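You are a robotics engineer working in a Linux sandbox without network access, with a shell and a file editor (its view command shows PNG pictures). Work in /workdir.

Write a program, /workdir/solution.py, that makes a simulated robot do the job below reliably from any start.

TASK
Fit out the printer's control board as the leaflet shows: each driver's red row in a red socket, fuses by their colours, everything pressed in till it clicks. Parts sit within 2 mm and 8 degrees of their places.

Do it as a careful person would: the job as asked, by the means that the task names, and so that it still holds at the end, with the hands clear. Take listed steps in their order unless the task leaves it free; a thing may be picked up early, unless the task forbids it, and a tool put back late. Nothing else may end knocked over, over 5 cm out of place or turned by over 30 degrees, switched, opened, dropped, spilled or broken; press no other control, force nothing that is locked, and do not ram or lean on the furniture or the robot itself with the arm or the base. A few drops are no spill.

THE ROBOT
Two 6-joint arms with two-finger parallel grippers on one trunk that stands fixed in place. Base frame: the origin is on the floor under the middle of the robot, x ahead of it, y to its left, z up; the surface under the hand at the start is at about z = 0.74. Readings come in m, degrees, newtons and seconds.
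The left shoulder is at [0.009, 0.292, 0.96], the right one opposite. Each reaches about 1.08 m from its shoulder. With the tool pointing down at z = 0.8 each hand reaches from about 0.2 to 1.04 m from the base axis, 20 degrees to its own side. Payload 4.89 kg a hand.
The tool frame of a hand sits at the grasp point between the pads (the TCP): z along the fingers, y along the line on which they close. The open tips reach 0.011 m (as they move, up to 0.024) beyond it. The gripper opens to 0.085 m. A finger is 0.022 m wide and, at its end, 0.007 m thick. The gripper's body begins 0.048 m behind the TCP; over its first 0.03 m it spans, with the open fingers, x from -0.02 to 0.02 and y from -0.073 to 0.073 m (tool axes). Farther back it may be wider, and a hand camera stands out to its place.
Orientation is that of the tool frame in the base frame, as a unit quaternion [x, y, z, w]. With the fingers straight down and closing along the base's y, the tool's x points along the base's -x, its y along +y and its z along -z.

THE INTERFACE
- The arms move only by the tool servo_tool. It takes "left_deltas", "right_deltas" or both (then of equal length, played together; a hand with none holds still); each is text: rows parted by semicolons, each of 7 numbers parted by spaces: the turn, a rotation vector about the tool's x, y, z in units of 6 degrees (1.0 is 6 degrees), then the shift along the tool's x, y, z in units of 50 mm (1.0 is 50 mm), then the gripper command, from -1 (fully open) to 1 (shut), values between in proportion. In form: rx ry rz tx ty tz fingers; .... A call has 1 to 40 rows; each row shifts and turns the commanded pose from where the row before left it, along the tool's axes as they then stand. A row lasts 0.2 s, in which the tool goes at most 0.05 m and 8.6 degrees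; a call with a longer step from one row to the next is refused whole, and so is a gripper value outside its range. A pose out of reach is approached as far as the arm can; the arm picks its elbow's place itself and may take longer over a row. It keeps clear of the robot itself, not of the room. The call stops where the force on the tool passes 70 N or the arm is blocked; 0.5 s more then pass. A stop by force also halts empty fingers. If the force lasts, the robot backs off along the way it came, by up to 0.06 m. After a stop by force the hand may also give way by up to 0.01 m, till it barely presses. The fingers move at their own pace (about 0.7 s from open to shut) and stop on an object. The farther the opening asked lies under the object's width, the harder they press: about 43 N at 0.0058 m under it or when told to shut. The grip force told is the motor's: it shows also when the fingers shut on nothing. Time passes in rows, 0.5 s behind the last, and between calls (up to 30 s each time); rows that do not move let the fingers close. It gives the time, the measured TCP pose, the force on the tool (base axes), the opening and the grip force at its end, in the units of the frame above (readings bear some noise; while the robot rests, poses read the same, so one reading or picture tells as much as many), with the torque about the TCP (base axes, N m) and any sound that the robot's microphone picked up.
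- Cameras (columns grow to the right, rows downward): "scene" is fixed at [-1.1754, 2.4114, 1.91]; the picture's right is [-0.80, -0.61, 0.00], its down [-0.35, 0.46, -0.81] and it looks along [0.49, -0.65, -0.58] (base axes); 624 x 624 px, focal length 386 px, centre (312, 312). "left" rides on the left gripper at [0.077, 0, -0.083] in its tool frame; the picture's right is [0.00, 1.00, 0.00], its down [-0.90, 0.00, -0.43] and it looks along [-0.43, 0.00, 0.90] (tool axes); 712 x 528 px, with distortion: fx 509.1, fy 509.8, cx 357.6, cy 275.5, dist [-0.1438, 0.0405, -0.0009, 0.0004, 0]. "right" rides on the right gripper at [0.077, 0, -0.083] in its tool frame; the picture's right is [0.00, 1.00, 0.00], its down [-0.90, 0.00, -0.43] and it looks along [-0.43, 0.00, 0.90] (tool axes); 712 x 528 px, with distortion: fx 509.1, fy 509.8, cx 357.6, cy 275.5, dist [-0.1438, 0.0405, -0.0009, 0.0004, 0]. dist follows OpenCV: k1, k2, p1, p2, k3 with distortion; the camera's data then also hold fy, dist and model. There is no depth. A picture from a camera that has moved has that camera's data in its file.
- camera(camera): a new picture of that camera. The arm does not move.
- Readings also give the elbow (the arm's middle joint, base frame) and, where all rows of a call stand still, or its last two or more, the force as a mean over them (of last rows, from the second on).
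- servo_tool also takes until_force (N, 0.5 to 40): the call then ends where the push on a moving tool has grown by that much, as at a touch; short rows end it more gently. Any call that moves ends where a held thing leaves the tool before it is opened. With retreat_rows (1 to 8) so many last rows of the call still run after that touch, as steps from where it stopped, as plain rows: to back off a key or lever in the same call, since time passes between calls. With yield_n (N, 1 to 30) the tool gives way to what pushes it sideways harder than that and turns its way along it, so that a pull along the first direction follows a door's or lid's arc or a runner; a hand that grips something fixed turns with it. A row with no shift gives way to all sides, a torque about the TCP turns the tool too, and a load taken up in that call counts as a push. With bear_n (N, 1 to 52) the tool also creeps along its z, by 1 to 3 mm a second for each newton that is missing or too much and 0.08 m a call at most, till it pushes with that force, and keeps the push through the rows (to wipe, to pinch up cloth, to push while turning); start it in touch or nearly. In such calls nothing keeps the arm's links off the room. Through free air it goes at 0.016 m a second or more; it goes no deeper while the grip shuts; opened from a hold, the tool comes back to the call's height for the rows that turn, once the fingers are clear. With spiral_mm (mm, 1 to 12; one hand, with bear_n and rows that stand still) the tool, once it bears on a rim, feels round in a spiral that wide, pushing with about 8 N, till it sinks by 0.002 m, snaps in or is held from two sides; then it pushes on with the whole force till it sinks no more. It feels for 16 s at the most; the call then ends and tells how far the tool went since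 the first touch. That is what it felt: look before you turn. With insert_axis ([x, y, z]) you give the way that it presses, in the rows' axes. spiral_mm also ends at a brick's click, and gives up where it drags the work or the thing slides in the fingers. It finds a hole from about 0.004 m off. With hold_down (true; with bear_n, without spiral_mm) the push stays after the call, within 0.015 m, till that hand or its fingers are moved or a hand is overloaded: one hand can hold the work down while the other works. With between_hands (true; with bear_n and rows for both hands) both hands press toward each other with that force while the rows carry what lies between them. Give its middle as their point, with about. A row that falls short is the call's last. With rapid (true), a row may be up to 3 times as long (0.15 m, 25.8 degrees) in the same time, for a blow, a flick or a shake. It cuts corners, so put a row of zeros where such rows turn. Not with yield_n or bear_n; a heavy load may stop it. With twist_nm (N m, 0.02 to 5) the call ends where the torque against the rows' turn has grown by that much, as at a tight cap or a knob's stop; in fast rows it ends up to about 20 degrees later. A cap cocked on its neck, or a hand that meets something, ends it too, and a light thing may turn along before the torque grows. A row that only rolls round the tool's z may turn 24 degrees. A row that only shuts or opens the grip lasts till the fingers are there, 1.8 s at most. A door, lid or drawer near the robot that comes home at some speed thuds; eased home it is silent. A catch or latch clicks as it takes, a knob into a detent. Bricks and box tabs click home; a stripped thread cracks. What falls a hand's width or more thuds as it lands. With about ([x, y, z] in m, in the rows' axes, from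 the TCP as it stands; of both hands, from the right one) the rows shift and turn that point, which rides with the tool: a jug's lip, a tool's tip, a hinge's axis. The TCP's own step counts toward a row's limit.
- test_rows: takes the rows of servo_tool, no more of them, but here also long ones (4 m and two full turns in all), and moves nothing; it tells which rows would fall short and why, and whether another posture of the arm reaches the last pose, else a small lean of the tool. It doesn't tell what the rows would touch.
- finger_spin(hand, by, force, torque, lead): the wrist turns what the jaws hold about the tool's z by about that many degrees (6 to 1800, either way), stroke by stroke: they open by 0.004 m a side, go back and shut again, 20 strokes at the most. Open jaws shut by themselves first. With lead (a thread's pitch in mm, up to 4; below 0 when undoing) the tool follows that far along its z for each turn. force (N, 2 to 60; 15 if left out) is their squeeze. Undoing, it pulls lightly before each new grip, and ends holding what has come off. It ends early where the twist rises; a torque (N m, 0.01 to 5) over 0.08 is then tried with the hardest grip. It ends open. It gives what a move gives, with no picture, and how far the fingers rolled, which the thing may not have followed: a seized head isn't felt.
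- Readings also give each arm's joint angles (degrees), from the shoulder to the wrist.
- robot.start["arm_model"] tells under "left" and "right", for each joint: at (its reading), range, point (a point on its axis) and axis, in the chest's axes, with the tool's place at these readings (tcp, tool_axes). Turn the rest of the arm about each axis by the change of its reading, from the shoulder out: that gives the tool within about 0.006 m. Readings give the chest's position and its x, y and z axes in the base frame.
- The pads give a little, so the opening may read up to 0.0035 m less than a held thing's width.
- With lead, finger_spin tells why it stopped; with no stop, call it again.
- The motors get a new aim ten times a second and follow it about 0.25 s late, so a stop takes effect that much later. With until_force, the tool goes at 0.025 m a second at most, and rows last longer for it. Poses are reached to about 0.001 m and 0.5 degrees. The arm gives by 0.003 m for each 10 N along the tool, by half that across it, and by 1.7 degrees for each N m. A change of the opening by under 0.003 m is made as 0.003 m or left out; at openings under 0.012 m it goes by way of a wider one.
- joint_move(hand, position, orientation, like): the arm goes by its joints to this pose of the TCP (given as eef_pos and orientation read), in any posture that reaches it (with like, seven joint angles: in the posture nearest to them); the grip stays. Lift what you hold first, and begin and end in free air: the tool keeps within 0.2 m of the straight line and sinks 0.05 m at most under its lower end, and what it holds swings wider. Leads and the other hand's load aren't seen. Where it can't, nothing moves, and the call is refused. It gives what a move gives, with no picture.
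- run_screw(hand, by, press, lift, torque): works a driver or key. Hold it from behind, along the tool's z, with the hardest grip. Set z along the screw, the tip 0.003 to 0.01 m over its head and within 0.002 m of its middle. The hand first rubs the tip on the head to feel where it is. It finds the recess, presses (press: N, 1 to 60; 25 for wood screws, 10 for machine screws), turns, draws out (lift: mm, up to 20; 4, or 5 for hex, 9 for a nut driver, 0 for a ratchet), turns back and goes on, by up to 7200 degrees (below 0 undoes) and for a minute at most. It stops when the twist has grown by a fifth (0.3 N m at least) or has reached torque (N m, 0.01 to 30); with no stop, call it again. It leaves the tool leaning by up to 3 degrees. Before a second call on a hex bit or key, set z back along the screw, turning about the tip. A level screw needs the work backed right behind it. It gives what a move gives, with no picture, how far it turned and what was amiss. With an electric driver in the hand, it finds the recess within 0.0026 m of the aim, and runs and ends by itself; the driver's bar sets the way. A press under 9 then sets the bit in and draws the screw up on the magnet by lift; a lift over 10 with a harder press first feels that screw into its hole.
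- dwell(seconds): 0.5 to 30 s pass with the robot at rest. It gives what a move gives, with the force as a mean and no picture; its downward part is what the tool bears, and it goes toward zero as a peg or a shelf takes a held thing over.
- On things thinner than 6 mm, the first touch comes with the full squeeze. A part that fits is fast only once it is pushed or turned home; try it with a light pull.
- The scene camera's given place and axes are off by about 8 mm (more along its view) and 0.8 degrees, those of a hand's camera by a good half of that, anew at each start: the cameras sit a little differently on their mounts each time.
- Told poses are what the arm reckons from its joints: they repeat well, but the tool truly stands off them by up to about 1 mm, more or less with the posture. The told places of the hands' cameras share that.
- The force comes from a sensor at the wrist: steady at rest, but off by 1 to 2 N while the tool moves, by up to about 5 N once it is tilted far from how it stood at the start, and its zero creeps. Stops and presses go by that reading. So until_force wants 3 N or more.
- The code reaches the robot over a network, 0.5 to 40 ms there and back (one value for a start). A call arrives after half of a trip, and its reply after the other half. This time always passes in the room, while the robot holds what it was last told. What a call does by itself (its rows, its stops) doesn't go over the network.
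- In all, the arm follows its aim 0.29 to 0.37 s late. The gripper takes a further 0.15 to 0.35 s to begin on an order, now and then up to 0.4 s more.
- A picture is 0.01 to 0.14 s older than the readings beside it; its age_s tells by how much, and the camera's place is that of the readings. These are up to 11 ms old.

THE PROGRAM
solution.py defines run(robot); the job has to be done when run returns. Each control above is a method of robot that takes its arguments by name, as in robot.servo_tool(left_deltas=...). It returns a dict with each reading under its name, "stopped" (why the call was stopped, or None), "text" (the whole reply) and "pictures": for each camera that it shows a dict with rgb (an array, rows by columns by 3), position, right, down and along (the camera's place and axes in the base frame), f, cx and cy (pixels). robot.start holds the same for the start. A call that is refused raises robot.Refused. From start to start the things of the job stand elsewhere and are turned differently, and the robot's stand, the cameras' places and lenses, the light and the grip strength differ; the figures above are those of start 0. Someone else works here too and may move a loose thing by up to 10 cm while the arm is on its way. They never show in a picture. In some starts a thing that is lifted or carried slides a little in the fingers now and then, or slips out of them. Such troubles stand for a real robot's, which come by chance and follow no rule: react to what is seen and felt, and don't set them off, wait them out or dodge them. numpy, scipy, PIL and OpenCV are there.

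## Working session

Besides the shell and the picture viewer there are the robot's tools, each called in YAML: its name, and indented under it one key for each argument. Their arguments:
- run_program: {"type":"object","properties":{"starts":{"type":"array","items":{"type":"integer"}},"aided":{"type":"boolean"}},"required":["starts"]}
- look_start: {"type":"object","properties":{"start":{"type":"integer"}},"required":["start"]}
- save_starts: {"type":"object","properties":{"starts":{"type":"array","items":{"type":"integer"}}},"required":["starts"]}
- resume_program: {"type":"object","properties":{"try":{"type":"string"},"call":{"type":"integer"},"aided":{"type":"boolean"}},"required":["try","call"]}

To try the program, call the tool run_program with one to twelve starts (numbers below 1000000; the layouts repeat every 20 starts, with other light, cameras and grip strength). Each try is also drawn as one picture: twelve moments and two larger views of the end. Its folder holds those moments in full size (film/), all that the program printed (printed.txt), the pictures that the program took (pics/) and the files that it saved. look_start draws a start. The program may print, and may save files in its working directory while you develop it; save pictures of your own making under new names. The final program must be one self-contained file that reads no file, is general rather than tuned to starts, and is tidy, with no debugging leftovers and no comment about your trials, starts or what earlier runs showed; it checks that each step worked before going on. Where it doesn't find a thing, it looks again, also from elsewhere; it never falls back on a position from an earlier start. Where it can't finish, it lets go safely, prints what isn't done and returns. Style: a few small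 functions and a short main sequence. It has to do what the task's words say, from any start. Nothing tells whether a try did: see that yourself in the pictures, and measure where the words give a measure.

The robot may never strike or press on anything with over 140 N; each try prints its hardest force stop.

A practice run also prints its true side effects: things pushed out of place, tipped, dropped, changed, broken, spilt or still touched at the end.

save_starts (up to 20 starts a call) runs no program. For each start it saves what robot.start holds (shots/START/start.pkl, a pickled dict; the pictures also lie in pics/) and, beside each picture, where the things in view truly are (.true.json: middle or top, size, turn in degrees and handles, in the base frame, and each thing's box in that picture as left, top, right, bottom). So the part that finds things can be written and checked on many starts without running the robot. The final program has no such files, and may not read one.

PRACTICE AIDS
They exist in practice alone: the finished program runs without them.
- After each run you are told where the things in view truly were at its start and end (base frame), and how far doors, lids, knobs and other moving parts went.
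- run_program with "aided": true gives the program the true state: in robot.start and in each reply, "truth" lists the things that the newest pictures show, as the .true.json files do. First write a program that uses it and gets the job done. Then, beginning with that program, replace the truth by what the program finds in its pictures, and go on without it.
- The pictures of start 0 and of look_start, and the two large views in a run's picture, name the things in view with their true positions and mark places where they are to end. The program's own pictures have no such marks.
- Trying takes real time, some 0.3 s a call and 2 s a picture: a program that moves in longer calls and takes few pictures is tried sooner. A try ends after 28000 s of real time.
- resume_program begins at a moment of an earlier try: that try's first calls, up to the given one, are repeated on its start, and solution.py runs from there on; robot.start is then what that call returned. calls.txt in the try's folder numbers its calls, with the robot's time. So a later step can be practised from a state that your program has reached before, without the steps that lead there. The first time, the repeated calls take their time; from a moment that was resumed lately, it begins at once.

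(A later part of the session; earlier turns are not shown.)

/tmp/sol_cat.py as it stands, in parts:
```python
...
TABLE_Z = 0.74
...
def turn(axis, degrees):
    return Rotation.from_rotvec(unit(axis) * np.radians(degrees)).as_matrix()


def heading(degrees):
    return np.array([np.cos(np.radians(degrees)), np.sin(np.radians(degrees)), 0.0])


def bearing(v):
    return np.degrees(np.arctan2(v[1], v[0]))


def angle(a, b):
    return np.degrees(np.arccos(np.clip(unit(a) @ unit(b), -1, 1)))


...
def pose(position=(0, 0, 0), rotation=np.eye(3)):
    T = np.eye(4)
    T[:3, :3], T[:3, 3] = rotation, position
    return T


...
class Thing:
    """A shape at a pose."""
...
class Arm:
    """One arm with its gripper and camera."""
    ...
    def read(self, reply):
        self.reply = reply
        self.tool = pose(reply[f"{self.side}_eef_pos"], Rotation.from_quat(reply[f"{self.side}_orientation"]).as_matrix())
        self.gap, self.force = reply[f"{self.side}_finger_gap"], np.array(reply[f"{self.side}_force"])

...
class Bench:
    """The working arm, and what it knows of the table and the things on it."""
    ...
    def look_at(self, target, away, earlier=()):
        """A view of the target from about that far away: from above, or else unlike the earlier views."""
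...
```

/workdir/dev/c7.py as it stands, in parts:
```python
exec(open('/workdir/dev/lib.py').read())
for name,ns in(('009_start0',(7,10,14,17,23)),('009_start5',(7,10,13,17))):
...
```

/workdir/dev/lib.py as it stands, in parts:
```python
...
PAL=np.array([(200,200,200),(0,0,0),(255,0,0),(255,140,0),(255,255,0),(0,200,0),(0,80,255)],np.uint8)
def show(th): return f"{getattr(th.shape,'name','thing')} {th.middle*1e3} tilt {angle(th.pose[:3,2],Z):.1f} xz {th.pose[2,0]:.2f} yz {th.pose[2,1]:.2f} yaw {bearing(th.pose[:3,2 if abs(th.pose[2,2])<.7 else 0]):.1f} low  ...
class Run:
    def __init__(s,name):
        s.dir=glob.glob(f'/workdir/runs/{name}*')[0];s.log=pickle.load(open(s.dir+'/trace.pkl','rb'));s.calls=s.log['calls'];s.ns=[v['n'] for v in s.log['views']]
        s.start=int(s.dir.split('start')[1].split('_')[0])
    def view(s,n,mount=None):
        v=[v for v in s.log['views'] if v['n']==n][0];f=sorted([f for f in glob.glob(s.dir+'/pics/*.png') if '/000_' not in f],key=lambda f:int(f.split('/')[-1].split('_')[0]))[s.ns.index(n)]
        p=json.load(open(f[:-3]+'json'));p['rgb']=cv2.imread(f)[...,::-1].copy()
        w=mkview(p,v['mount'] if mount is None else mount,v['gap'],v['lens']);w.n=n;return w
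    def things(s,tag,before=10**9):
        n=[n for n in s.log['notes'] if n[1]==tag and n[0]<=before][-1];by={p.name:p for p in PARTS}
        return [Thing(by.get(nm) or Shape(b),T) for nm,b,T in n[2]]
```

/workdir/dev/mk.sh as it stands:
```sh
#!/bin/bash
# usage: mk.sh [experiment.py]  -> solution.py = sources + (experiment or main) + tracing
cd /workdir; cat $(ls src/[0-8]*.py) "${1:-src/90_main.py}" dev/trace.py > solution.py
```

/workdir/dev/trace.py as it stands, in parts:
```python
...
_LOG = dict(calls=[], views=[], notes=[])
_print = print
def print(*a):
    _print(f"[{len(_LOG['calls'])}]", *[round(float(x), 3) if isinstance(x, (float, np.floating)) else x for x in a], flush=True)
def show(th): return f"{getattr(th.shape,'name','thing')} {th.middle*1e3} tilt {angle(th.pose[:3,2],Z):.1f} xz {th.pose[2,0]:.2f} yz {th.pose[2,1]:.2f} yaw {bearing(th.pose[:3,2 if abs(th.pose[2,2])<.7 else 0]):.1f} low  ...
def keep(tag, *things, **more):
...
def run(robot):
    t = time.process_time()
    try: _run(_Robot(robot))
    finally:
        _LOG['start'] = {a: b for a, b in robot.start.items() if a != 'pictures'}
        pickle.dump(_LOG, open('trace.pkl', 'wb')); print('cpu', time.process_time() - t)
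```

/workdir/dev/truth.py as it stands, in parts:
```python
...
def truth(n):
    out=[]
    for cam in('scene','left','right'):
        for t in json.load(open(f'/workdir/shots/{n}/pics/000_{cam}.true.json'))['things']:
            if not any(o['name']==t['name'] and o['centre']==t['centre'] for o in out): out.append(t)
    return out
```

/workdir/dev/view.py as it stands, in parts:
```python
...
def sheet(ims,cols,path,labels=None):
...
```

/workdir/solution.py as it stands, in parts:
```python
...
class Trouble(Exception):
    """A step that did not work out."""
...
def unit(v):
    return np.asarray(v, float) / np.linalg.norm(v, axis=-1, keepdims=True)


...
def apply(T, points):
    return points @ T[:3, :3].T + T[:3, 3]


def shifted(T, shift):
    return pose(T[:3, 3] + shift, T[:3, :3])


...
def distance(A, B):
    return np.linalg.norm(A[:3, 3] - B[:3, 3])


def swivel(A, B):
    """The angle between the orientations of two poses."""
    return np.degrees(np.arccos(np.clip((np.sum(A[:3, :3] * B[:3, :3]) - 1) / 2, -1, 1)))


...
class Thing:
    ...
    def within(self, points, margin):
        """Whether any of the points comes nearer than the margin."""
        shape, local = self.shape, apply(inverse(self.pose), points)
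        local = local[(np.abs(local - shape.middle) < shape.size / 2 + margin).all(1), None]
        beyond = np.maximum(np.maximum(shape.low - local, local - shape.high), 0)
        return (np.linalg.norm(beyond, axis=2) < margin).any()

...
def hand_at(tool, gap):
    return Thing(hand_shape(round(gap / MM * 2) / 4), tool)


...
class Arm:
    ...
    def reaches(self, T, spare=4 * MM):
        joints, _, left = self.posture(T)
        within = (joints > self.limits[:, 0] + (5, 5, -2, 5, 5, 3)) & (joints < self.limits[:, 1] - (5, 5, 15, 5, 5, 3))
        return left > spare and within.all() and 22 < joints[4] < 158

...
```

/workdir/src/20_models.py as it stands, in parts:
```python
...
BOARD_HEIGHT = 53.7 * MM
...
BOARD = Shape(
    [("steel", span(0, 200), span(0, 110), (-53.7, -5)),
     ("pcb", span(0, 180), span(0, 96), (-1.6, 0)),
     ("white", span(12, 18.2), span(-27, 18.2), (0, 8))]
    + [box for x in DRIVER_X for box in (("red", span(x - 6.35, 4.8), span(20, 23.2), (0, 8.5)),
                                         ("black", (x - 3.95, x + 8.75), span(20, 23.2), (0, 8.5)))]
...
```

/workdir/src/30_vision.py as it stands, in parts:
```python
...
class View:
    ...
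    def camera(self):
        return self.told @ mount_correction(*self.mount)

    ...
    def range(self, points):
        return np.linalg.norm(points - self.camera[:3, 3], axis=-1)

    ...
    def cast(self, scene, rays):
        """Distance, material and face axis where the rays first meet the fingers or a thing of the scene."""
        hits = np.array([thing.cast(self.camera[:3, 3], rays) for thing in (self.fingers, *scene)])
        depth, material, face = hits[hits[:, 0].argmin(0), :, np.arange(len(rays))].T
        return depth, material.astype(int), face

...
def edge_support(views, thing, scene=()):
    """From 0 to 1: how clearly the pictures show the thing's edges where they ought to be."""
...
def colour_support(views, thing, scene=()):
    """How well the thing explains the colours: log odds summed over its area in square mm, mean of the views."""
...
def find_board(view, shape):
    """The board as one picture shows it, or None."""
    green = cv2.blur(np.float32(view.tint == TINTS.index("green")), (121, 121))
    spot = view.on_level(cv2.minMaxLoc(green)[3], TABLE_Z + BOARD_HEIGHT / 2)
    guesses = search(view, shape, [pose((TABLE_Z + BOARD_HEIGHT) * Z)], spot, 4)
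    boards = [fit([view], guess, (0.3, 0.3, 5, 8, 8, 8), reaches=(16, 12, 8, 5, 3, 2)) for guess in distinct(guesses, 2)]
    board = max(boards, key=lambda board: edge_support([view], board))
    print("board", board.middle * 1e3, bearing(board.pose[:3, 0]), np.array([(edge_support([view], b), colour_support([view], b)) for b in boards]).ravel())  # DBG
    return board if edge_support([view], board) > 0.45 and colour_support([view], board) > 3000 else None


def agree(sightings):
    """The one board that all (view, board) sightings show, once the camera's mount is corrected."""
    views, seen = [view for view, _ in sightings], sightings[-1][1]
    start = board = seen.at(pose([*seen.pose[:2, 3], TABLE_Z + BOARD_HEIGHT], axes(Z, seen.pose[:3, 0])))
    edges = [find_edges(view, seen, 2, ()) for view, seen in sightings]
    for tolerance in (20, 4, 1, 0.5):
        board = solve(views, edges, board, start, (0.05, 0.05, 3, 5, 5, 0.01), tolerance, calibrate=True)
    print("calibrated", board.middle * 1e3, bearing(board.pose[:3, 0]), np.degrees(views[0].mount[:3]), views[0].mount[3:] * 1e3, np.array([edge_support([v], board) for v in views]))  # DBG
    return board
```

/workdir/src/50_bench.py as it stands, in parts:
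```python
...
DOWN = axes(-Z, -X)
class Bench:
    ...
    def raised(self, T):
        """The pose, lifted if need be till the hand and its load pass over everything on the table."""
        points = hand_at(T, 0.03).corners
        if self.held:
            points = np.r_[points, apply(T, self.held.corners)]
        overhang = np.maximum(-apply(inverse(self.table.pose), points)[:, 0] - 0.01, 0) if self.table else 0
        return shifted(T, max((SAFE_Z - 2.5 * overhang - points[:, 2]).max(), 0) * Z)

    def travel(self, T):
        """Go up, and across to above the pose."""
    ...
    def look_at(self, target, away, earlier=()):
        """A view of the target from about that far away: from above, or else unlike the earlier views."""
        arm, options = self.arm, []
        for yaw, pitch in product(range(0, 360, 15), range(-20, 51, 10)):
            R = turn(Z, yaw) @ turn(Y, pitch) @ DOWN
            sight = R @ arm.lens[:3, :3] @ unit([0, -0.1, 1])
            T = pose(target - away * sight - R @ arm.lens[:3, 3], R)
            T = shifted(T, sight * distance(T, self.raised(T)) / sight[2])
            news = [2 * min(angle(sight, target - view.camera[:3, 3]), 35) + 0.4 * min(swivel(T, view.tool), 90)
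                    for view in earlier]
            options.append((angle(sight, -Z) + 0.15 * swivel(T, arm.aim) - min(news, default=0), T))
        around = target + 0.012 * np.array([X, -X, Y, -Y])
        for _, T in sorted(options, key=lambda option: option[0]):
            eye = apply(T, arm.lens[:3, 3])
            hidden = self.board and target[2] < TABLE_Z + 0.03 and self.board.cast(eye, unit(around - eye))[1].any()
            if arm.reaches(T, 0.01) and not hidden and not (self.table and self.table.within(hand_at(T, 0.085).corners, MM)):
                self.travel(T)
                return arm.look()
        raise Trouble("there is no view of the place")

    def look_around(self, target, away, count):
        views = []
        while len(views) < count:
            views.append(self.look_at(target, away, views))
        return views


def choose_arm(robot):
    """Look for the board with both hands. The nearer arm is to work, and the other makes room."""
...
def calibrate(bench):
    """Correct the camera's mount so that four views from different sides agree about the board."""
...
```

View /workdir/start0/pics/000_right.png

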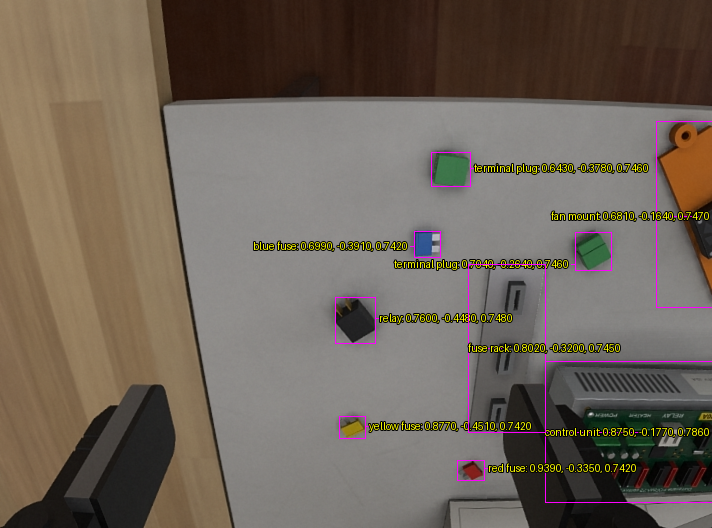

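```bash
cd /workdir; cat dev/truth.py dev/view.py; ls runs runs/009_start0 runs/009_start0/pics; python3 -c "
import sys; sys.path.insert(0,'dev')
from truth import truth
import pprint
for k,v in truth(0).items(): print(k,v)
"; cat runs/009_start0/printed.txt | cut -c1-250
```

```text
import json,glob
def truth(n):
    out=[]
    for cam in('scene','left','right'):
        for t in json.load(open(f'/workdir/shots/{n}/pics/000_{cam}.true.json'))['things']:
            if not any(o['name']==t['name'] and o['centre']==t['centre'] for o in out): out.append(t)
    return out
import numpy as np,cv2,pickle
def sheet(ims,cols,path,labels=None):
    h=max(i.shape[0] for i in ims);w=max(i.shape[1] for i in ims)
    rows=(len(ims)+cols-1)//cols
    S=np.zeros((rows*h,cols*w,3),np.uint8)
    for k,i in enumerate(ims):
        i=np.ascontiguousarray(i)
        if labels: cv2.putText(i,str(labels[k]),(3,14),0,0.5,(255,0,255),1,cv2.LINE_AA)
        S[k//cols*h:k//cols*h+i.shape[0],k%cols*w:k%cols*w+i.shape[1]]=i
    cv2.imwrite(path,S[...,::-1])
def crop(im,c,r,z,gain=1.0):
    M=np.array([[z,0,-(c[0]-r)*z+(z-1)/2],[0,z,-(c[1]-r)*z+(z-1)/2]],float)
    o=cv2.warpAffine(im,M,(int(2*r*z),int(2*r*z)),flags=cv2.INTER_CUBIC)
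    return np.clip(o*float(gain),0,255).astype(np.uint8)
runs:
002_start0
003_start0
004_start18
005_start5
006_start18
007_start0
008_start0
009_start0
009_start5

runs/009_start0:
calls.txt
film
film.png
pics
printed.txt
solution.py
trace.pkl

runs/009_start0/pics:
000_left.json
000_left.png
000_right.json
000_right.png
000_scene.json
000_scene.png
003_left.json
003_left.png
008_right.json
008_right.png
012_right.json
012_right.png
017_right.json
017_right.png
021_right.json
021_right.png
024_right.json
024_right.png
028_right.json
028_right.png
031_right.json
031_right.png
035_right.json
035_right.png
038_right.json
038_right.png
042_right.json
042_right.png
045_right.json
045_right.png
049_right.json
049_right.png
[3] board [ 870.16 -181.41  784.35] -94.225 [(np.float64(0.6853263054682088), np.float64(21997.43826940748)), (np.float64(0.443359291551586), np.float64(9719.551149023373))]
[7] board [ 872.28 -184.89  778.67] -93.741 [(np.float64(0.650163576946708), np.float64(9111.925856080585)), (np.float64(0.15431586983430223), np.float64(664.9080106866359))]
[10] board [ 870.54 -173.14  776.31] -93.714 [(np.float64(0.6494172516850163), np.float64(33987.02662847943)), (np.float64(0.1737274494060149), np.float64(17114.032518692544))]
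[14] board [ 877.44 -172.19  776.65] -93.664 [(np.float64(0.6487161307712982), np.float64(36933.84803459432)), (np.float64(0.4057488508718913), np.float64(21581.166435718533))]
[17] board [ 866.66 -169.38  783.21] -86.882 [(np.float64(0.21885788091728878), np.float64(27793.859234004547)), (np.float64(0.15794755685254538), np.float64(13492.150502882003))]
[20] board [ 873.59 -189.14  781.02] 86.178 [(np.float64(0.21929421550447215), np.float64(27924.610624710185)), (np.float64(0.3250307576576669), np.float64(11309.343323767846))]
[23] board [ 866.73 -174.96  778.71] -93.734 [(np.float64(0.629365314053926), np.float64(2180.436041987141)), (np.float64(0.15424156138414719), np.float64(-5439.157042845752))]
[26] board [ 866.72 -174.97  778.67] -93.726 [(np.float64(0.6236416192944298), np.float64(2331.607590062949)), (np.float64(0.1278872972138663), np.float64(-6079.047325987815))]
[29] board [ 866.73 -174.98  778.7 ] -93.727 [(np.float64(0.6274909015211619), np.float64(1711.1325748491947)), (np.float64(0.15370096377859688), np.float64(-7227.763779971996))]
[32] board [ 866.71 -174.98  778.67] -93.728 [(np.float64(0.6258166432784562), np.float64(2427.1556938413114)), (np.float64(0.15117268108929474), np.float64(-7208.190945379203))]
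[35] board [ 866.72 -174.97  778.68] -93.728 [(np.float64(0.6246427784062186), np.float64(2410.210444161097)), (np.float64(0.13902007501571098), np.float64(-4805.143755115469))]
[38] board [ 866.72 -174.98  778.68] -93.729 [(np.float64(0.6256826792377274), np.float64(1807.8391151761346)), (np.float64(0.1350467456076087), np.float64(-5012.2502632157))]
[41] board [ 866.72 -174.96  778.68] -93.729 [(np.float64(0.6257322095949073), np.float64(2737.471180868877)), (np.float64(0.13388405712259957), np.float64(-5188.5601255691045))]
[41] cpu 13.188
Traceback (most recent call last):
  File "solution.py", line 777, in run
    try: _run(_Robot(robot))
         ~~~~^^^^^^^^^^^^^^^
  File "solution.py", line 741, in run
    calibrate(bench)
    ~~~~~~~~~^^^^^^^
  File "solution.py", line 729, in calibrate
    raise Trouble("the board does not show clearly")
<run_path>.Trouble: the board does not show clearlyTraceback (most recent call last):
  File "<string>", line 5, in <module>
    for k,v in truth(0).items(): print(k,v)
               ^^^^^^^^^^^^^^
AttributeError: 'list' object has no attribute 'items'
```

```bash
cd /workdir; cat > /tmp/a.py <<'E'
import sys; sys.path.insert(0,'dev')
from truth import truth
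import numpy as np
print(truth(0)[0]); print([t['name'] for t in truth(0)])
for n in range(20):
    T=truth(n); b=[t for t in T if t['name']=='control unit'][0]; c=np.array(b['centre'])
    a=np.radians(45 if n in(5,14) else 0); f=np.array([np.cos(a),np.sin(a),0]); l=np.array([-np.sin(a),np.cos(a),0])
    P=np.array([np.array(t['centre'])-c for t in T if any(k in t['name'] for k in('driver','fuse','relay','plug','fan mount'))])
    o=[ (t['name'],round((np.array(t['centre'])-c)@f,2),round((np.array(t['centre'])-c)@l,2)) for t in T if not any(k in t['name'] for k in('driver','fuse','relay','plug','fan mount','control'))]
    print(n,c.round(2)[:2],'yaw',b.get('turn',b.get('yaw')),'bear',round(np.degrees(np.arctan2(c[1],c[0]))),'n',len(P),'f',(P@f).min().round(2),(P@f).max().round(2),'l',(P@l).min().round(2),(P@l).max().round(2),[(a,float(b_),float(c_)) for a,b_,c_ in o])
E
python3 /tmp/a.py
```

```text
{'name': 'control unit', 'centre': [0.875, -0.177, 0.786], 'size': [0.2, 0.11, 0.093], 'yaw': -94.0, 'tilt': 0, 'foot_top_z': [0.74, 0.833], 'box': [288, 193, 312, 210]}
['control unit', 'stepper driver', 'stepper driver', 'stepper driver', 'stepper driver', 'stepper driver', 'red fuse', 'blue fuse', 'yellow fuse', 'relay', 'terminal plug', 'terminal plug', 'fan mount', 'fuse rack', 'red tape gun']
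0 [ 0.88 -0.18] yaw -94.0 bear -11 n 13 f -0.23 0.06 l -0.27 0.22 [('red tape gun', -0.06, 0.39)]
1 [ 0.9  -0.17] yaw 96.0 bear -11 n 12 f -0.22 0.07 l -0.24 0.24 []
2 [ 0.83 -0.26] yaw -90.0 bear -17 n 13 f -0.16 0.11 l -0.35 0.24 []
3 [ 0.84 -0.16] yaw -81.0 bear -11 n 12 f -0.18 0.09 l -0.34 0.2 [('red tape gun', -0.02, 0.36), ('shipping carton right bottom flap', -0.14, 0.57)]
4 [ 0.84 -0.19] yaw -105.0 bear -13 n 13 f -0.19 0.08 l -0.31 0.2 [('red tape gun', -0.03, 0.35), ('shipping carton right bottom flap', -0.15, 0.55)]
5 [0.68 0.52] yaw 96.0 bear 37 n 12 f -0.22 0.09 l -0.27 0.25 [('red tape gun', -0.04, 0.37)]
6 [ 0.83 -0.16] yaw -90.0 bear -11 n 13 f -0.19 0.12 l -0.25 0.19 [('red tape gun', -0.02, 0.37)]
7 [ 0.85 -0.17] yaw 76.0 bear -11 n 12 f -0.18 0.1 l -0.26 0.23 [('red tape gun', -0.03, 0.38)]
8 [ 0.85 -0.16] yaw -90.0 bear -11 n 12 f -0.21 0.11 l -0.31 0.18 [('red tape gun', -0.03, 0.37), ('shipping carton right bottom flap', -0.15, 0.57), ('shipping carton back bottom flap', -0.15, 0.6)]
9 [ 0.87 -0.14] yaw 88.0 bear -9 n 13 f -0.2 0.08 l -0.34 0.21 [('red tape gun', -0.06, 0.35)]
10 [ 0.84 -0.24] yaw 7.0 bear -16 n 13 f -0.2 0.1 l -0.21 0.25 [('red tape gun', -0.02, 0.4)]
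11 [ 0.84 -0.18] yaw -94.0 bear -12 n 11 f -0.18 0.07 l -0.3 0.23 [('red tape gun', -0.03, 0.34)]
12 [ 0.87 -0.18] yaw 175.0 bear -12 n 13 f -0.2 0.1 l -0.29 0.24 [('red tape gun', -0.05, 0.39)]
13 [ 0.84 -0.19] yaw -96.0 bear -13 n 12 f -0.18 0.14 l -0.31 0.22 [('red tape gun', -0.02, 0.35), ('shipping carton right bottom flap', -0.14, 0.56)]
14 [0.72 0.56] yaw -42.0 bear 38 n 11 f -0.24 0.1 l -0.32 0.2 [('red tape gun', -0.03, 0.37)]
15 [ 0.83 -0.24] yaw -111.0 bear -16 n 12 f -0.2 0.14 l -0.24 0.19 [('red tape gun', -0.02, 0.35), ('shipping carton right bottom flap', -0.13, 0.56), ('shipping carton right wall', -0.05, 0.56)]
16 [ 0.83 -0.26] yaw -167.0 bear -17 n 12 f -0.18 0.15 l -0.26 0.24 [('red tape gun', -0.01, 0.37)]
17 [ 0.81 -0.12] yaw -98.0 bear -9 n 13 f -0.18 0.17 l -0.33 0.21 [('red tape gun', 0.01, 0.33)]
18 [ 0.79 -0.26] yaw -85.0 bear -19 n 11 f -0.13 0.14 l -0.21 0.25 [('red tape gun', 0.03, 0.37), ('shipping carton right bottom flap', -0.09, 0.58), ('shipping carton back bottom flap', -0.09, 0.61)]
19 [ 0.82 -0.26] yaw -86.0 bear -17 n 11 f -0.14 0.11 l -0.32 0.22 [('red tape gun', -0.01, 0.37), ('shipping carton right bottom flap', -0.12, 0.57), ('shipping carton back bottom flap', -0.13, 0.6)]
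```

```bash
cd /workdir; cat runs/009_start5/printed.txt | cut -c1-200 | tail -22; cat > dev/fake.py <<'E'
class FakeRobot:
    def __init__(s,n): s.start=pickle.load(open(f'/workdir/shots/{n}/start.pkl','rb'))
def fake_arm(n,side=None):
    arm=Arm(FakeRobot(n),side or ('left' if n%20 in(5,14) else 'right'))
    def play(poses,**k):
        arm.aim=arm.tool=poses[-1]; arm.rows+=len(poses); arm.path+=poses; return True
    arm.play=play; arm.rows=0; arm.path=[]
    class V: pass
    def look():
        v=V(); v.tool=arm.tool; v.camera=arm.tool@arm.lens; return v
    arm.look=look
    return arm
def true_board(n):
    b=[t for t in truth(n) if t['name']=='control unit'][0]
    return Thing(BOARD,pose([*b['centre'][:2],TABLE_Z+BOARD_HEIGHT],turn(Z,b['yaw'])))
E
cat > /tmp/a.py <<'E'
exec(open('dev/lib.py').read()); exec(open('dev/fake.py').read())
for n in (0,1,5,14,19):
    bench=Bench(fake_arm(n),true_board(n))
    c = bench.board.middle * (1, 1, 0) + TABLE_Z * Z
    b = 45 if bench.arm.side == 'left' else 0
    f, l = heading(b), heading(b + 90)
    c = c + f * (0.62 - c @ f)
    out=[]
    for side, depth in [(0.27, 0.08), (0, 0.08), (-0.27, 0.08), (-0.27, 0.3), (0, 0.3), (0.27, 0.3)]:
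        try:
            t=c + side * l + depth * f
            v=bench.look_at(t, 0.33); out.append((round(angle(t-v.camera[:3,3],-Z)),round(bearing(v.tool[:3,0])),bench.arm.rows))
        except Trouble: out.append(None)
    print(n,out)
E
python3 /tmp/a.py
```

```text
[3] board [682.63 520.27 795.19] 96.096 [(np.float64(0.6623298785467757), np.float64(37932.138970424334)), (np.float64(0.42244947168448255), np.float64(23825.972077749302))]
[7] board [686.76 517.43 795.  ] 96.428 [(np.float64(0.595619555828883), np.float64(13747.39724458403)), (np.float64(0.16036315118218367), np.float64(5314.4494591992425))]
[10] board [683.85 520.22 794.94] 96.352 [(np.float64(0.6205461793542766), np.float64(34914.38040882958)), (np.float64(0.3717119826906739), np.float64(25045.198810178437))]
[13] board [678.09 517.34 790.58] 96.574 [(np.float64(0.6490756781280137), np.float64(33917.95776344988)), (np.float64(0.17788708535496114), np.float64(21294.300244794686))]
[17] board [679.11 526.54 791.43] 96.508 [(np.float64(0.683879204835559), np.float64(26935.252754062545)), (np.float64(0.32063268359348285), np.float64(16920.529399944673))]
[17] calibrated [684.31 519.96 786.35] 96.837 [ 0.02  0.78 -0.3 ] [-2.68 -9.77 14.84] [np.float64(0.2), np.float64(0.27), np.float64(0.2), np.float64(0.19)]
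[29] cpu 6.354
Traceback (most recent call last):
  File "solution.py", line 777, in run
    try: _run(_Robot(robot))
         ~~~~^^^^^^^^^^^^^^^
  File "solution.py", line 748, in run
    bench.look_at(c + side * l + depth * f, 0.33)
    ~~~~~~~~~~~~~^^^^^^^^^^^^^^^^^^^^^^^^^^^^^^^^
  File "solution.py", line 693, in look_at
    raise Trouble("there is no view of the place")
<run_path>.Trouble: there is no view of the place
0 [(0, 135, 20), (0, 135, 31), (0, 135, 42), (0, 90, 50), None, (0, 45, 71)]
1 [(0, 135, 20), (0, 135, 31), (0, 135, 42), (0, 90, 50), None, (0, 45, 71)]
5 [(0, -180, 7), (0, -180, 18), (0, 180, 29), (0, -90, 42), None, (0, -90, 63)]
14 [(0, -180, 5), (0, 180, 16), (0, 180, 27), (0, -90, 40), None, (0, -90, 61)]
19 [(0, 165, 23), (0, 165, 34), (0, 165, 45), (0, 75, 59), (0, 75, 70), (0, 75, 81)]
```

```bash
cd /workdir; python3 - <<'E'
s=open('src/50_bench.py').read()
old=s[s.index("        arm, options = self.arm, []\n"):s.index("    def look_around")]
new='''        arm, options = self.arm, []
        around = target + 0.012 * np.array([X, -X, Y, -Y])
        for yaw, pitch in product(range(0, 360, 15), range(-20, 51, 10)):
            R = turn(Z, yaw) @ turn(Y, pitch) @ DOWN
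            sight = R @ arm.lens[:3, :3] @ unit([0, -0.1, 1])
            T = pose(target - away * sight - R @ arm.lens[:3, 3], R)
            T = shifted(T, sight * distance(T, self.raised(T)) / sight[2])
            eye = apply(T, arm.lens[:3, 3])
            hidden = target[2] < TABLE_Z + 0.03 and self.board.cast(eye, unit(around - eye))[1].any()
            news = [2 * min(angle(sight, target - view.camera[:3, 3]), 35) + 0.4 * min(swivel(T, view.tool), 90)
                    for view in earlier]
            options.append((angle(sight, -Z) + 0.15 * swivel(T, arm.aim) + 100 * hidden - min(news, default=0), T))
        for _, T in sorted(options, key=lambda option: option[0]):
            if arm.reaches(T, 0.01) and not (self.table and self.table.within(hand_at(T, 0.085).corners, 0.01)):
                self.travel(T)
                return arm.look()
        raise Trouble("there is no view of the place")

'''
open('src/50_bench.py','w').write(s.replace(old,new))
E
cat > dev/e3.py <<'E'
def run(robot):
    bench = choose_arm(robot)
    calibrate(bench)
    keep('board', bench.board)
    c = bench.board.middle * (1, 1, 0) + TABLE_Z * Z
    f, l = heading(bearing(c)), heading(bearing(c) + 90)
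    for side in (0.25, 0, -0.25):
        bench.look_at(c + side * l - 0.18 * f, 0.33)
    b = 45 if bench.arm.side == 'left' else 0
    f, l = heading(b), heading(b + 90)
    c = c + f * (0.60 - c @ f)
    for side in (-0.27, 0, 0.27):
        bench.look_at(c + side * l + 0.32 * f, 0.33)
E
python3 - <<'E'
s=open('/workdir/dev/trace.py').read()
s=s.replace("print('cpu', time.process_time() - t)","print('cpu', time.process_time() - t)")
open('/workdir/dev/trace.py','w').write(s)
s=open('/workdir/src/30_vision.py').read()
import re
s=s.replace('''    print("board", board.middle * 1e3, bearing(board.pose[:3, 0]), np.array([(edge_support([view], b), colour_support([view], b)) for b in boards]).ravel())  # DBG
''','''    note("board", board.middle * 1e3, bearing(board.pose[:3, 0]), np.array([(edge_support([view], b), colour_support([view], b)) for b in boards]).ravel())  # DBG
''').replace('    print("calibrated"','    note("calibrated"')
open('/workdir/src/30_vision.py','w').write(s)
s=open('/workdir/dev/trace.py').read()
s=s.replace("def show(th)","""def note(*a):
    with open('notes.txt', 'a') as f: _print(f"[{len(_LOG['calls'])}]", *[round(float(x), 3) if isinstance(x, (float, np.floating)) else x for x in a], file=f)
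def show(th)""")
s=s.replace("""flush=True)
""","""flush=True); note(*a)
""",1)
open('/workdir/dev/trace.py','w').write(s)
s=open('/workdir/dev/lib.py').read()
s=s.replace("class Run:","""VERBOSE=[False]
def note(*a):
    if VERBOSE[0]: print(*[round(float(x), 3) if isinstance(x, (float, np.floating)) else x for x in a])
def keep(*a,**k): pass
class Run:""")
open('/workdir/dev/lib.py','w').write(s)
E
python3 /tmp/a.py; dev/mk.sh dev/e3.py; python3 -c "import ast;ast.parse(open('solution.py').read())"
```

```text
0 [(0, 135, 20), (0, 135, 31), (0, 135, 42), (0, 90, 50), (0, 90, 61), (0, 45, 73)]
1 [(0, 135, 20), (0, 135, 31), (0, 135, 42), (0, 90, 50), (0, 90, 61), (0, 45, 73)]
5 [(0, -180, 7), (0, -180, 18), (0, 180, 29), (0, -90, 42), (0, -90, 53), (0, -90, 64)]
14 [(0, -180, 5), (0, 180, 16), (0, 180, 27), (0, -90, 40), (0, -90, 51), (0, -90, 62)]
19 [(0, 165, 23), (0, 165, 34), (0, 165, 45), (0, 75, 59), (0, 75, 70), (0, 75, 81)]
```

run_program:
  starts: [0,5]
  aided: true

```text
start 0: the program ran to its end; ended at 67 s after 35 calls; force stops 0; side effects: none; picture: runs/010_start0/film.png
truly, at the start (base frame, m): control unit middle [0.875, -0.177, 0.786], turned -94.0 degrees; stepper driver middle [0.713, -0.037, 0.747], turned 156.0 degrees; stepper driver middle [0.707, 0.043, 0.747], turned 89.0 degrees; stepper driver middle [0.778, -0.039, 0.747], turned -31.0 degrees; stepper driver middle [0.929, 0.033, 0.747], turned -46.0 degrees; stepper driver middle [0.751, 0.007, 0.747], turned -98.0 degrees; red fuse middle [0.939, -0.335, 0.742], turned -55.0 degrees; blue fuse middle [0.699, -0.391, 0.742], turned 91.0 degrees; yellow fuse middle [0.877, -0.451, 0.742], turned -150.0 degrees; relay middle [0.76, -0.448, 0.748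], turned 125.0 degrees; terminal plug middle [0.704, -0.264, 0.746], turned 123.0 degrees; terminal plug middle [0.643, -0.378, 0.746], turned -7.0 degrees; fan mount middle [0.681, -0.164, 0.747], turned 35.0 degrees; fuse rack middle [0.802, -0.32, 0.745], turned -90.0 degrees; red tape gun middle [0.816, 0.209, 0.769], turned 10.0 degrees
truly, at the end (base frame, m): control unit middle [0.875, -0.177, 0.786], turned -94.0 degrees; stepper driver middle [0.713, -0.037, 0.747], turned 156.0 degrees; stepper driver middle [0.707, 0.043, 0.747], turned 89.0 degrees; stepper driver middle [0.778, -0.039, 0.747], turned -31.0 degrees; stepper driver middle [0.929, 0.033, 0.747], turned -46.0 degrees; stepper driver middle [0.751, 0.007, 0.747], turned -98.0 degrees; red fuse middle [0.939, -0.335, 0.742], turned -55.0 degrees; blue fuse middle [0.699, -0.391, 0.742], turned 91.0 degrees; yellow fuse middle [0.877, -0.451, 0.742], turned -150.0 degrees; terminal plug middle [0.704, -0.264, 0.746], turned 123.0 degrees; terminal plug middle [0.643, -0.378, 0.746], turned -7.0 degrees; fan mount middle [0.681, -0.164, 0.747], turned 35.0 degrees; red tape gun middle [0.816, 0.209, 0.769], turned 10.0 degrees; control board leaflet middle [1.083, -0.146, 0.873], turned -92.0 degrees; shipping carton right top flap middle [0.864, 0.415, 0.744], turned to -0.0 degrees (shut 90.0, open 0.0); shipping carton right wall middle [0.782, 0.415, 0.744], turned to 2.0 degrees (shut 90.0, open 0.0)
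truly, parts that move: shipping carton left bottom flap turns from 90 (shut) to 0 (open) degrees: 0 at the start, 0 to 0 on the way, 0 at the end; shipping carton front bottom flap turns from 90 (shut) to 0 (open) degrees: 0 at the start, 0 to 0 on the way, 0 at the end; shipping carton back bottom flap turns from 90 (shut) to 0 (open) degrees: 0 at the start, 0 to 0 on the way, 0 at the end; shipping carton back wall turns from 90 (shut) to 0 (open) degrees: 178 at the start, 178 to 178 on the way, 178 at the end; shipping carton back top flap turns from 90 (shut) to 0 (open) degrees: 0 at the start, 0 to 0 on the way, 0 at the end; shipping carton right bottom flap turns from 90 (shut) to 0 (open) degrees: -0 at the start, -0 to -0 on the way, -0 at the end; shipping carton right wall turns from 90 (shut) to 0 (open) degrees: 2 at the start, 2 to 2 on the way, 2 at the end; shipping carton right top flap turns from 90 (shut) to 0 (open) degrees: -0 at the start, -0 to -0 on the way, -0 at the end
[35] cpu 12.553

start 5: the program ran to its end; ended at 67 s after 35 calls; force stops 0; side effects: none; picture: runs/010_start5/film.png
truly, at the start (base frame, m): control unit middle [0.684, 0.521, 0.786], turned 96.0 degrees; stepper driver middle [0.558, 0.428, 0.747], turned -113.0 degrees; stepper driver middle [0.42, 0.495, 0.747], turned 52.0 degrees; stepper driver middle [0.523, 0.598, 0.747], turned 34.0 degrees; stepper driver middle [0.457, 0.642, 0.747], turned -99.0 degrees; stepper driver middle [0.596, 0.67, 0.747], turned 88.0 degrees; red fuse middle [0.863, 0.464, 0.742], turned -43.0 degrees; blue fuse middle [0.74, 0.36, 0.745], turned -131.0 degrees; yellow fuse middle [0.842, 0.345, 0.742], turned -135.0 degrees; terminal plug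 middle [0.631, 0.363, 0.746], turned 172.0 degrees; terminal plug middle [0.817, 0.278, 0.746], turned -116.0 degrees; fan mount middle [0.528, 0.363, 0.747], turned 145.0 degrees; red tape gun middle [0.394, 0.76, 0.769], turned 55.0 degrees; control board leaflet middle [0.775, 0.789, 0.873], turned -45.0 degrees; fuse rack middle [0.758, 0.376, 0.745], turned -45.0 degrees
truly, at the end (base frame, m): control unit middle [0.684, 0.521, 0.786], turned 96.0 degrees; stepper driver middle [0.523, 0.598, 0.747], turned 34.0 degrees; stepper driver middle [0.457, 0.642, 0.747], turned -99.0 degrees; stepper driver middle [0.596, 0.67, 0.747], turned 88.0 degrees; fan mount middle [0.528, 0.363, 0.747], turned 145.0 degrees; red tape gun middle [0.394, 0.76, 0.769], turned 55.0 degrees; control board leaflet middle [0.775, 0.789, 0.873], turned -45.0 degrees; shipping carton right top flap middle [0.283, 0.94, 0.744], turned to -0.0 degrees (shut 90.0, open 0.0); motor shaft middle [0.432, -0.805, 0.809], turned to -0.0 degrees (shut 0.0, open 360.0); shipping carton back top flap middle [0.264, 0.964, 0.751], turned to 0.0 degrees (shut 90.0, open 0.0); shipping carton right wall middle [0.225, 0.882, 0.744], turned to 2.0 degrees (shut 90.0, open 0.0); double gear middle [0.566, -0.651, 0.751], turned -135.0 degrees; double gear middle [0.502, -0.714, 0.751], turned -135.0 degrees; shipping carton back wall middle [0.203, 0.903, 0.751], turned to 178.0 degrees (shut 90.0, open 0.0); shipping carton right bottom flap middle [0.166, 0.823, 0.744], turned to -0.0 degrees (shut 90.0, open 0.0); gearbox frame middle [0.392, -0.845, 0.8], turned -135.0 degrees
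truly, parts that move: shipping carton back top flap turns from 90 (shut) to 0 (open) degrees: 0 at the start, 0 to 0 on the way, 0 at the end; shipping carton right bottom flap turns from 90 (shut) to 0 (open) degrees: -0 at the start, -0 to -0 on the way, -0 at the end; shipping carton back bottom flap turns from 90 (shut) to 0 (open) degrees: 0 at the start, 0 to 0 on the way, 0 at the end; shipping carton right top flap turns from 90 (shut) to 0 (open) degrees: -0 at the start, -0 to -0 on the way, -0 at the end; shipping carton right wall turns from 90 (shut) to 0 (open) degrees: 2 at the start, 2 to 2 on the way, 2 at the end; motor shaft turns from 0 (shut) to 360 (open) degrees: -0 at the start, -0 to -0 on the way, -0 at the end; shipping carton back wall turns from 90 (shut) to 0 (open) degrees: 178 at the start, 178 to 178 on the way, 178 at the end
[35] cpu 12.373
```

```bash
cd /workdir; cat runs/010_start*/notes.txt | cut -c1-200; cat > /tmp/a.py <<'E'
exec(open('dev/lib.py').read())
ims=[]
for name in('010_start0','010_start5'):
    R=Run(name)
    for n in R.ns[-6:]:
        v=R.view(n); ims.append(cv2.resize(np.clip(v.rgb*160,0,255).astype(np.uint8),None,fx=.62,fy=.62,interpolation=cv2.INTER_AREA))
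sheet(ims,3,'v/s.png')
E
python3 /tmp/a.py
```

```text
[3] board [ 870.56 -181.59  784.18] -94.268 [    0.69 20264.19     0.39  8171.31]
[7] board [ 872.57 -184.93  778.53] -93.747 [    0.64 16966.08     0.18  4830.44]
[10] board [ 870.57 -172.92  776.3 ] -93.685 [    0.66 31302.62     0.34 17650.59]
[14] board [ 877.54 -172.25  776.57] -93.673 [    0.65 33745.69     0.4  18597.74]
[17] board [ 875.16 -166.76  782.05] -93.843 [    0.66 28437.19     0.14 11072.67]
[17] calibrated [ 874.49 -177.22  786.33] -94.404 [-0.27  0.06  0.64] [ 5.07 -6.23 -8.35] [0.64 0.63 0.6  0.57]
[35] cpu 12.553
[3] board [682.49 520.1  795.35] 96.098 [    0.66 34397.03     0.43 18877.93]
[7] board [686.92 517.44 794.86] 96.424 [    0.59 19792.59     0.17  9103.16]
[10] board [683.81 520.46 795.18] 96.33 [    0.62 31541.52     0.37 20879.7 ]
[14] board [677.46 518.99 790.38] 96.539 [    0.63 33835.52     0.35 20333.65]
[17] board [680.53 527.6  791.68] 96.502 [    0.69 23037.9      0.13  9639.04]
[17] calibrated [684.22 520.54 786.36] 96.222 [0.5  0.22 0.21] [-0.72 -2.79  7.9 ] [0.58 0.54 0.59 0.68]
[35] cpu 12.373
```

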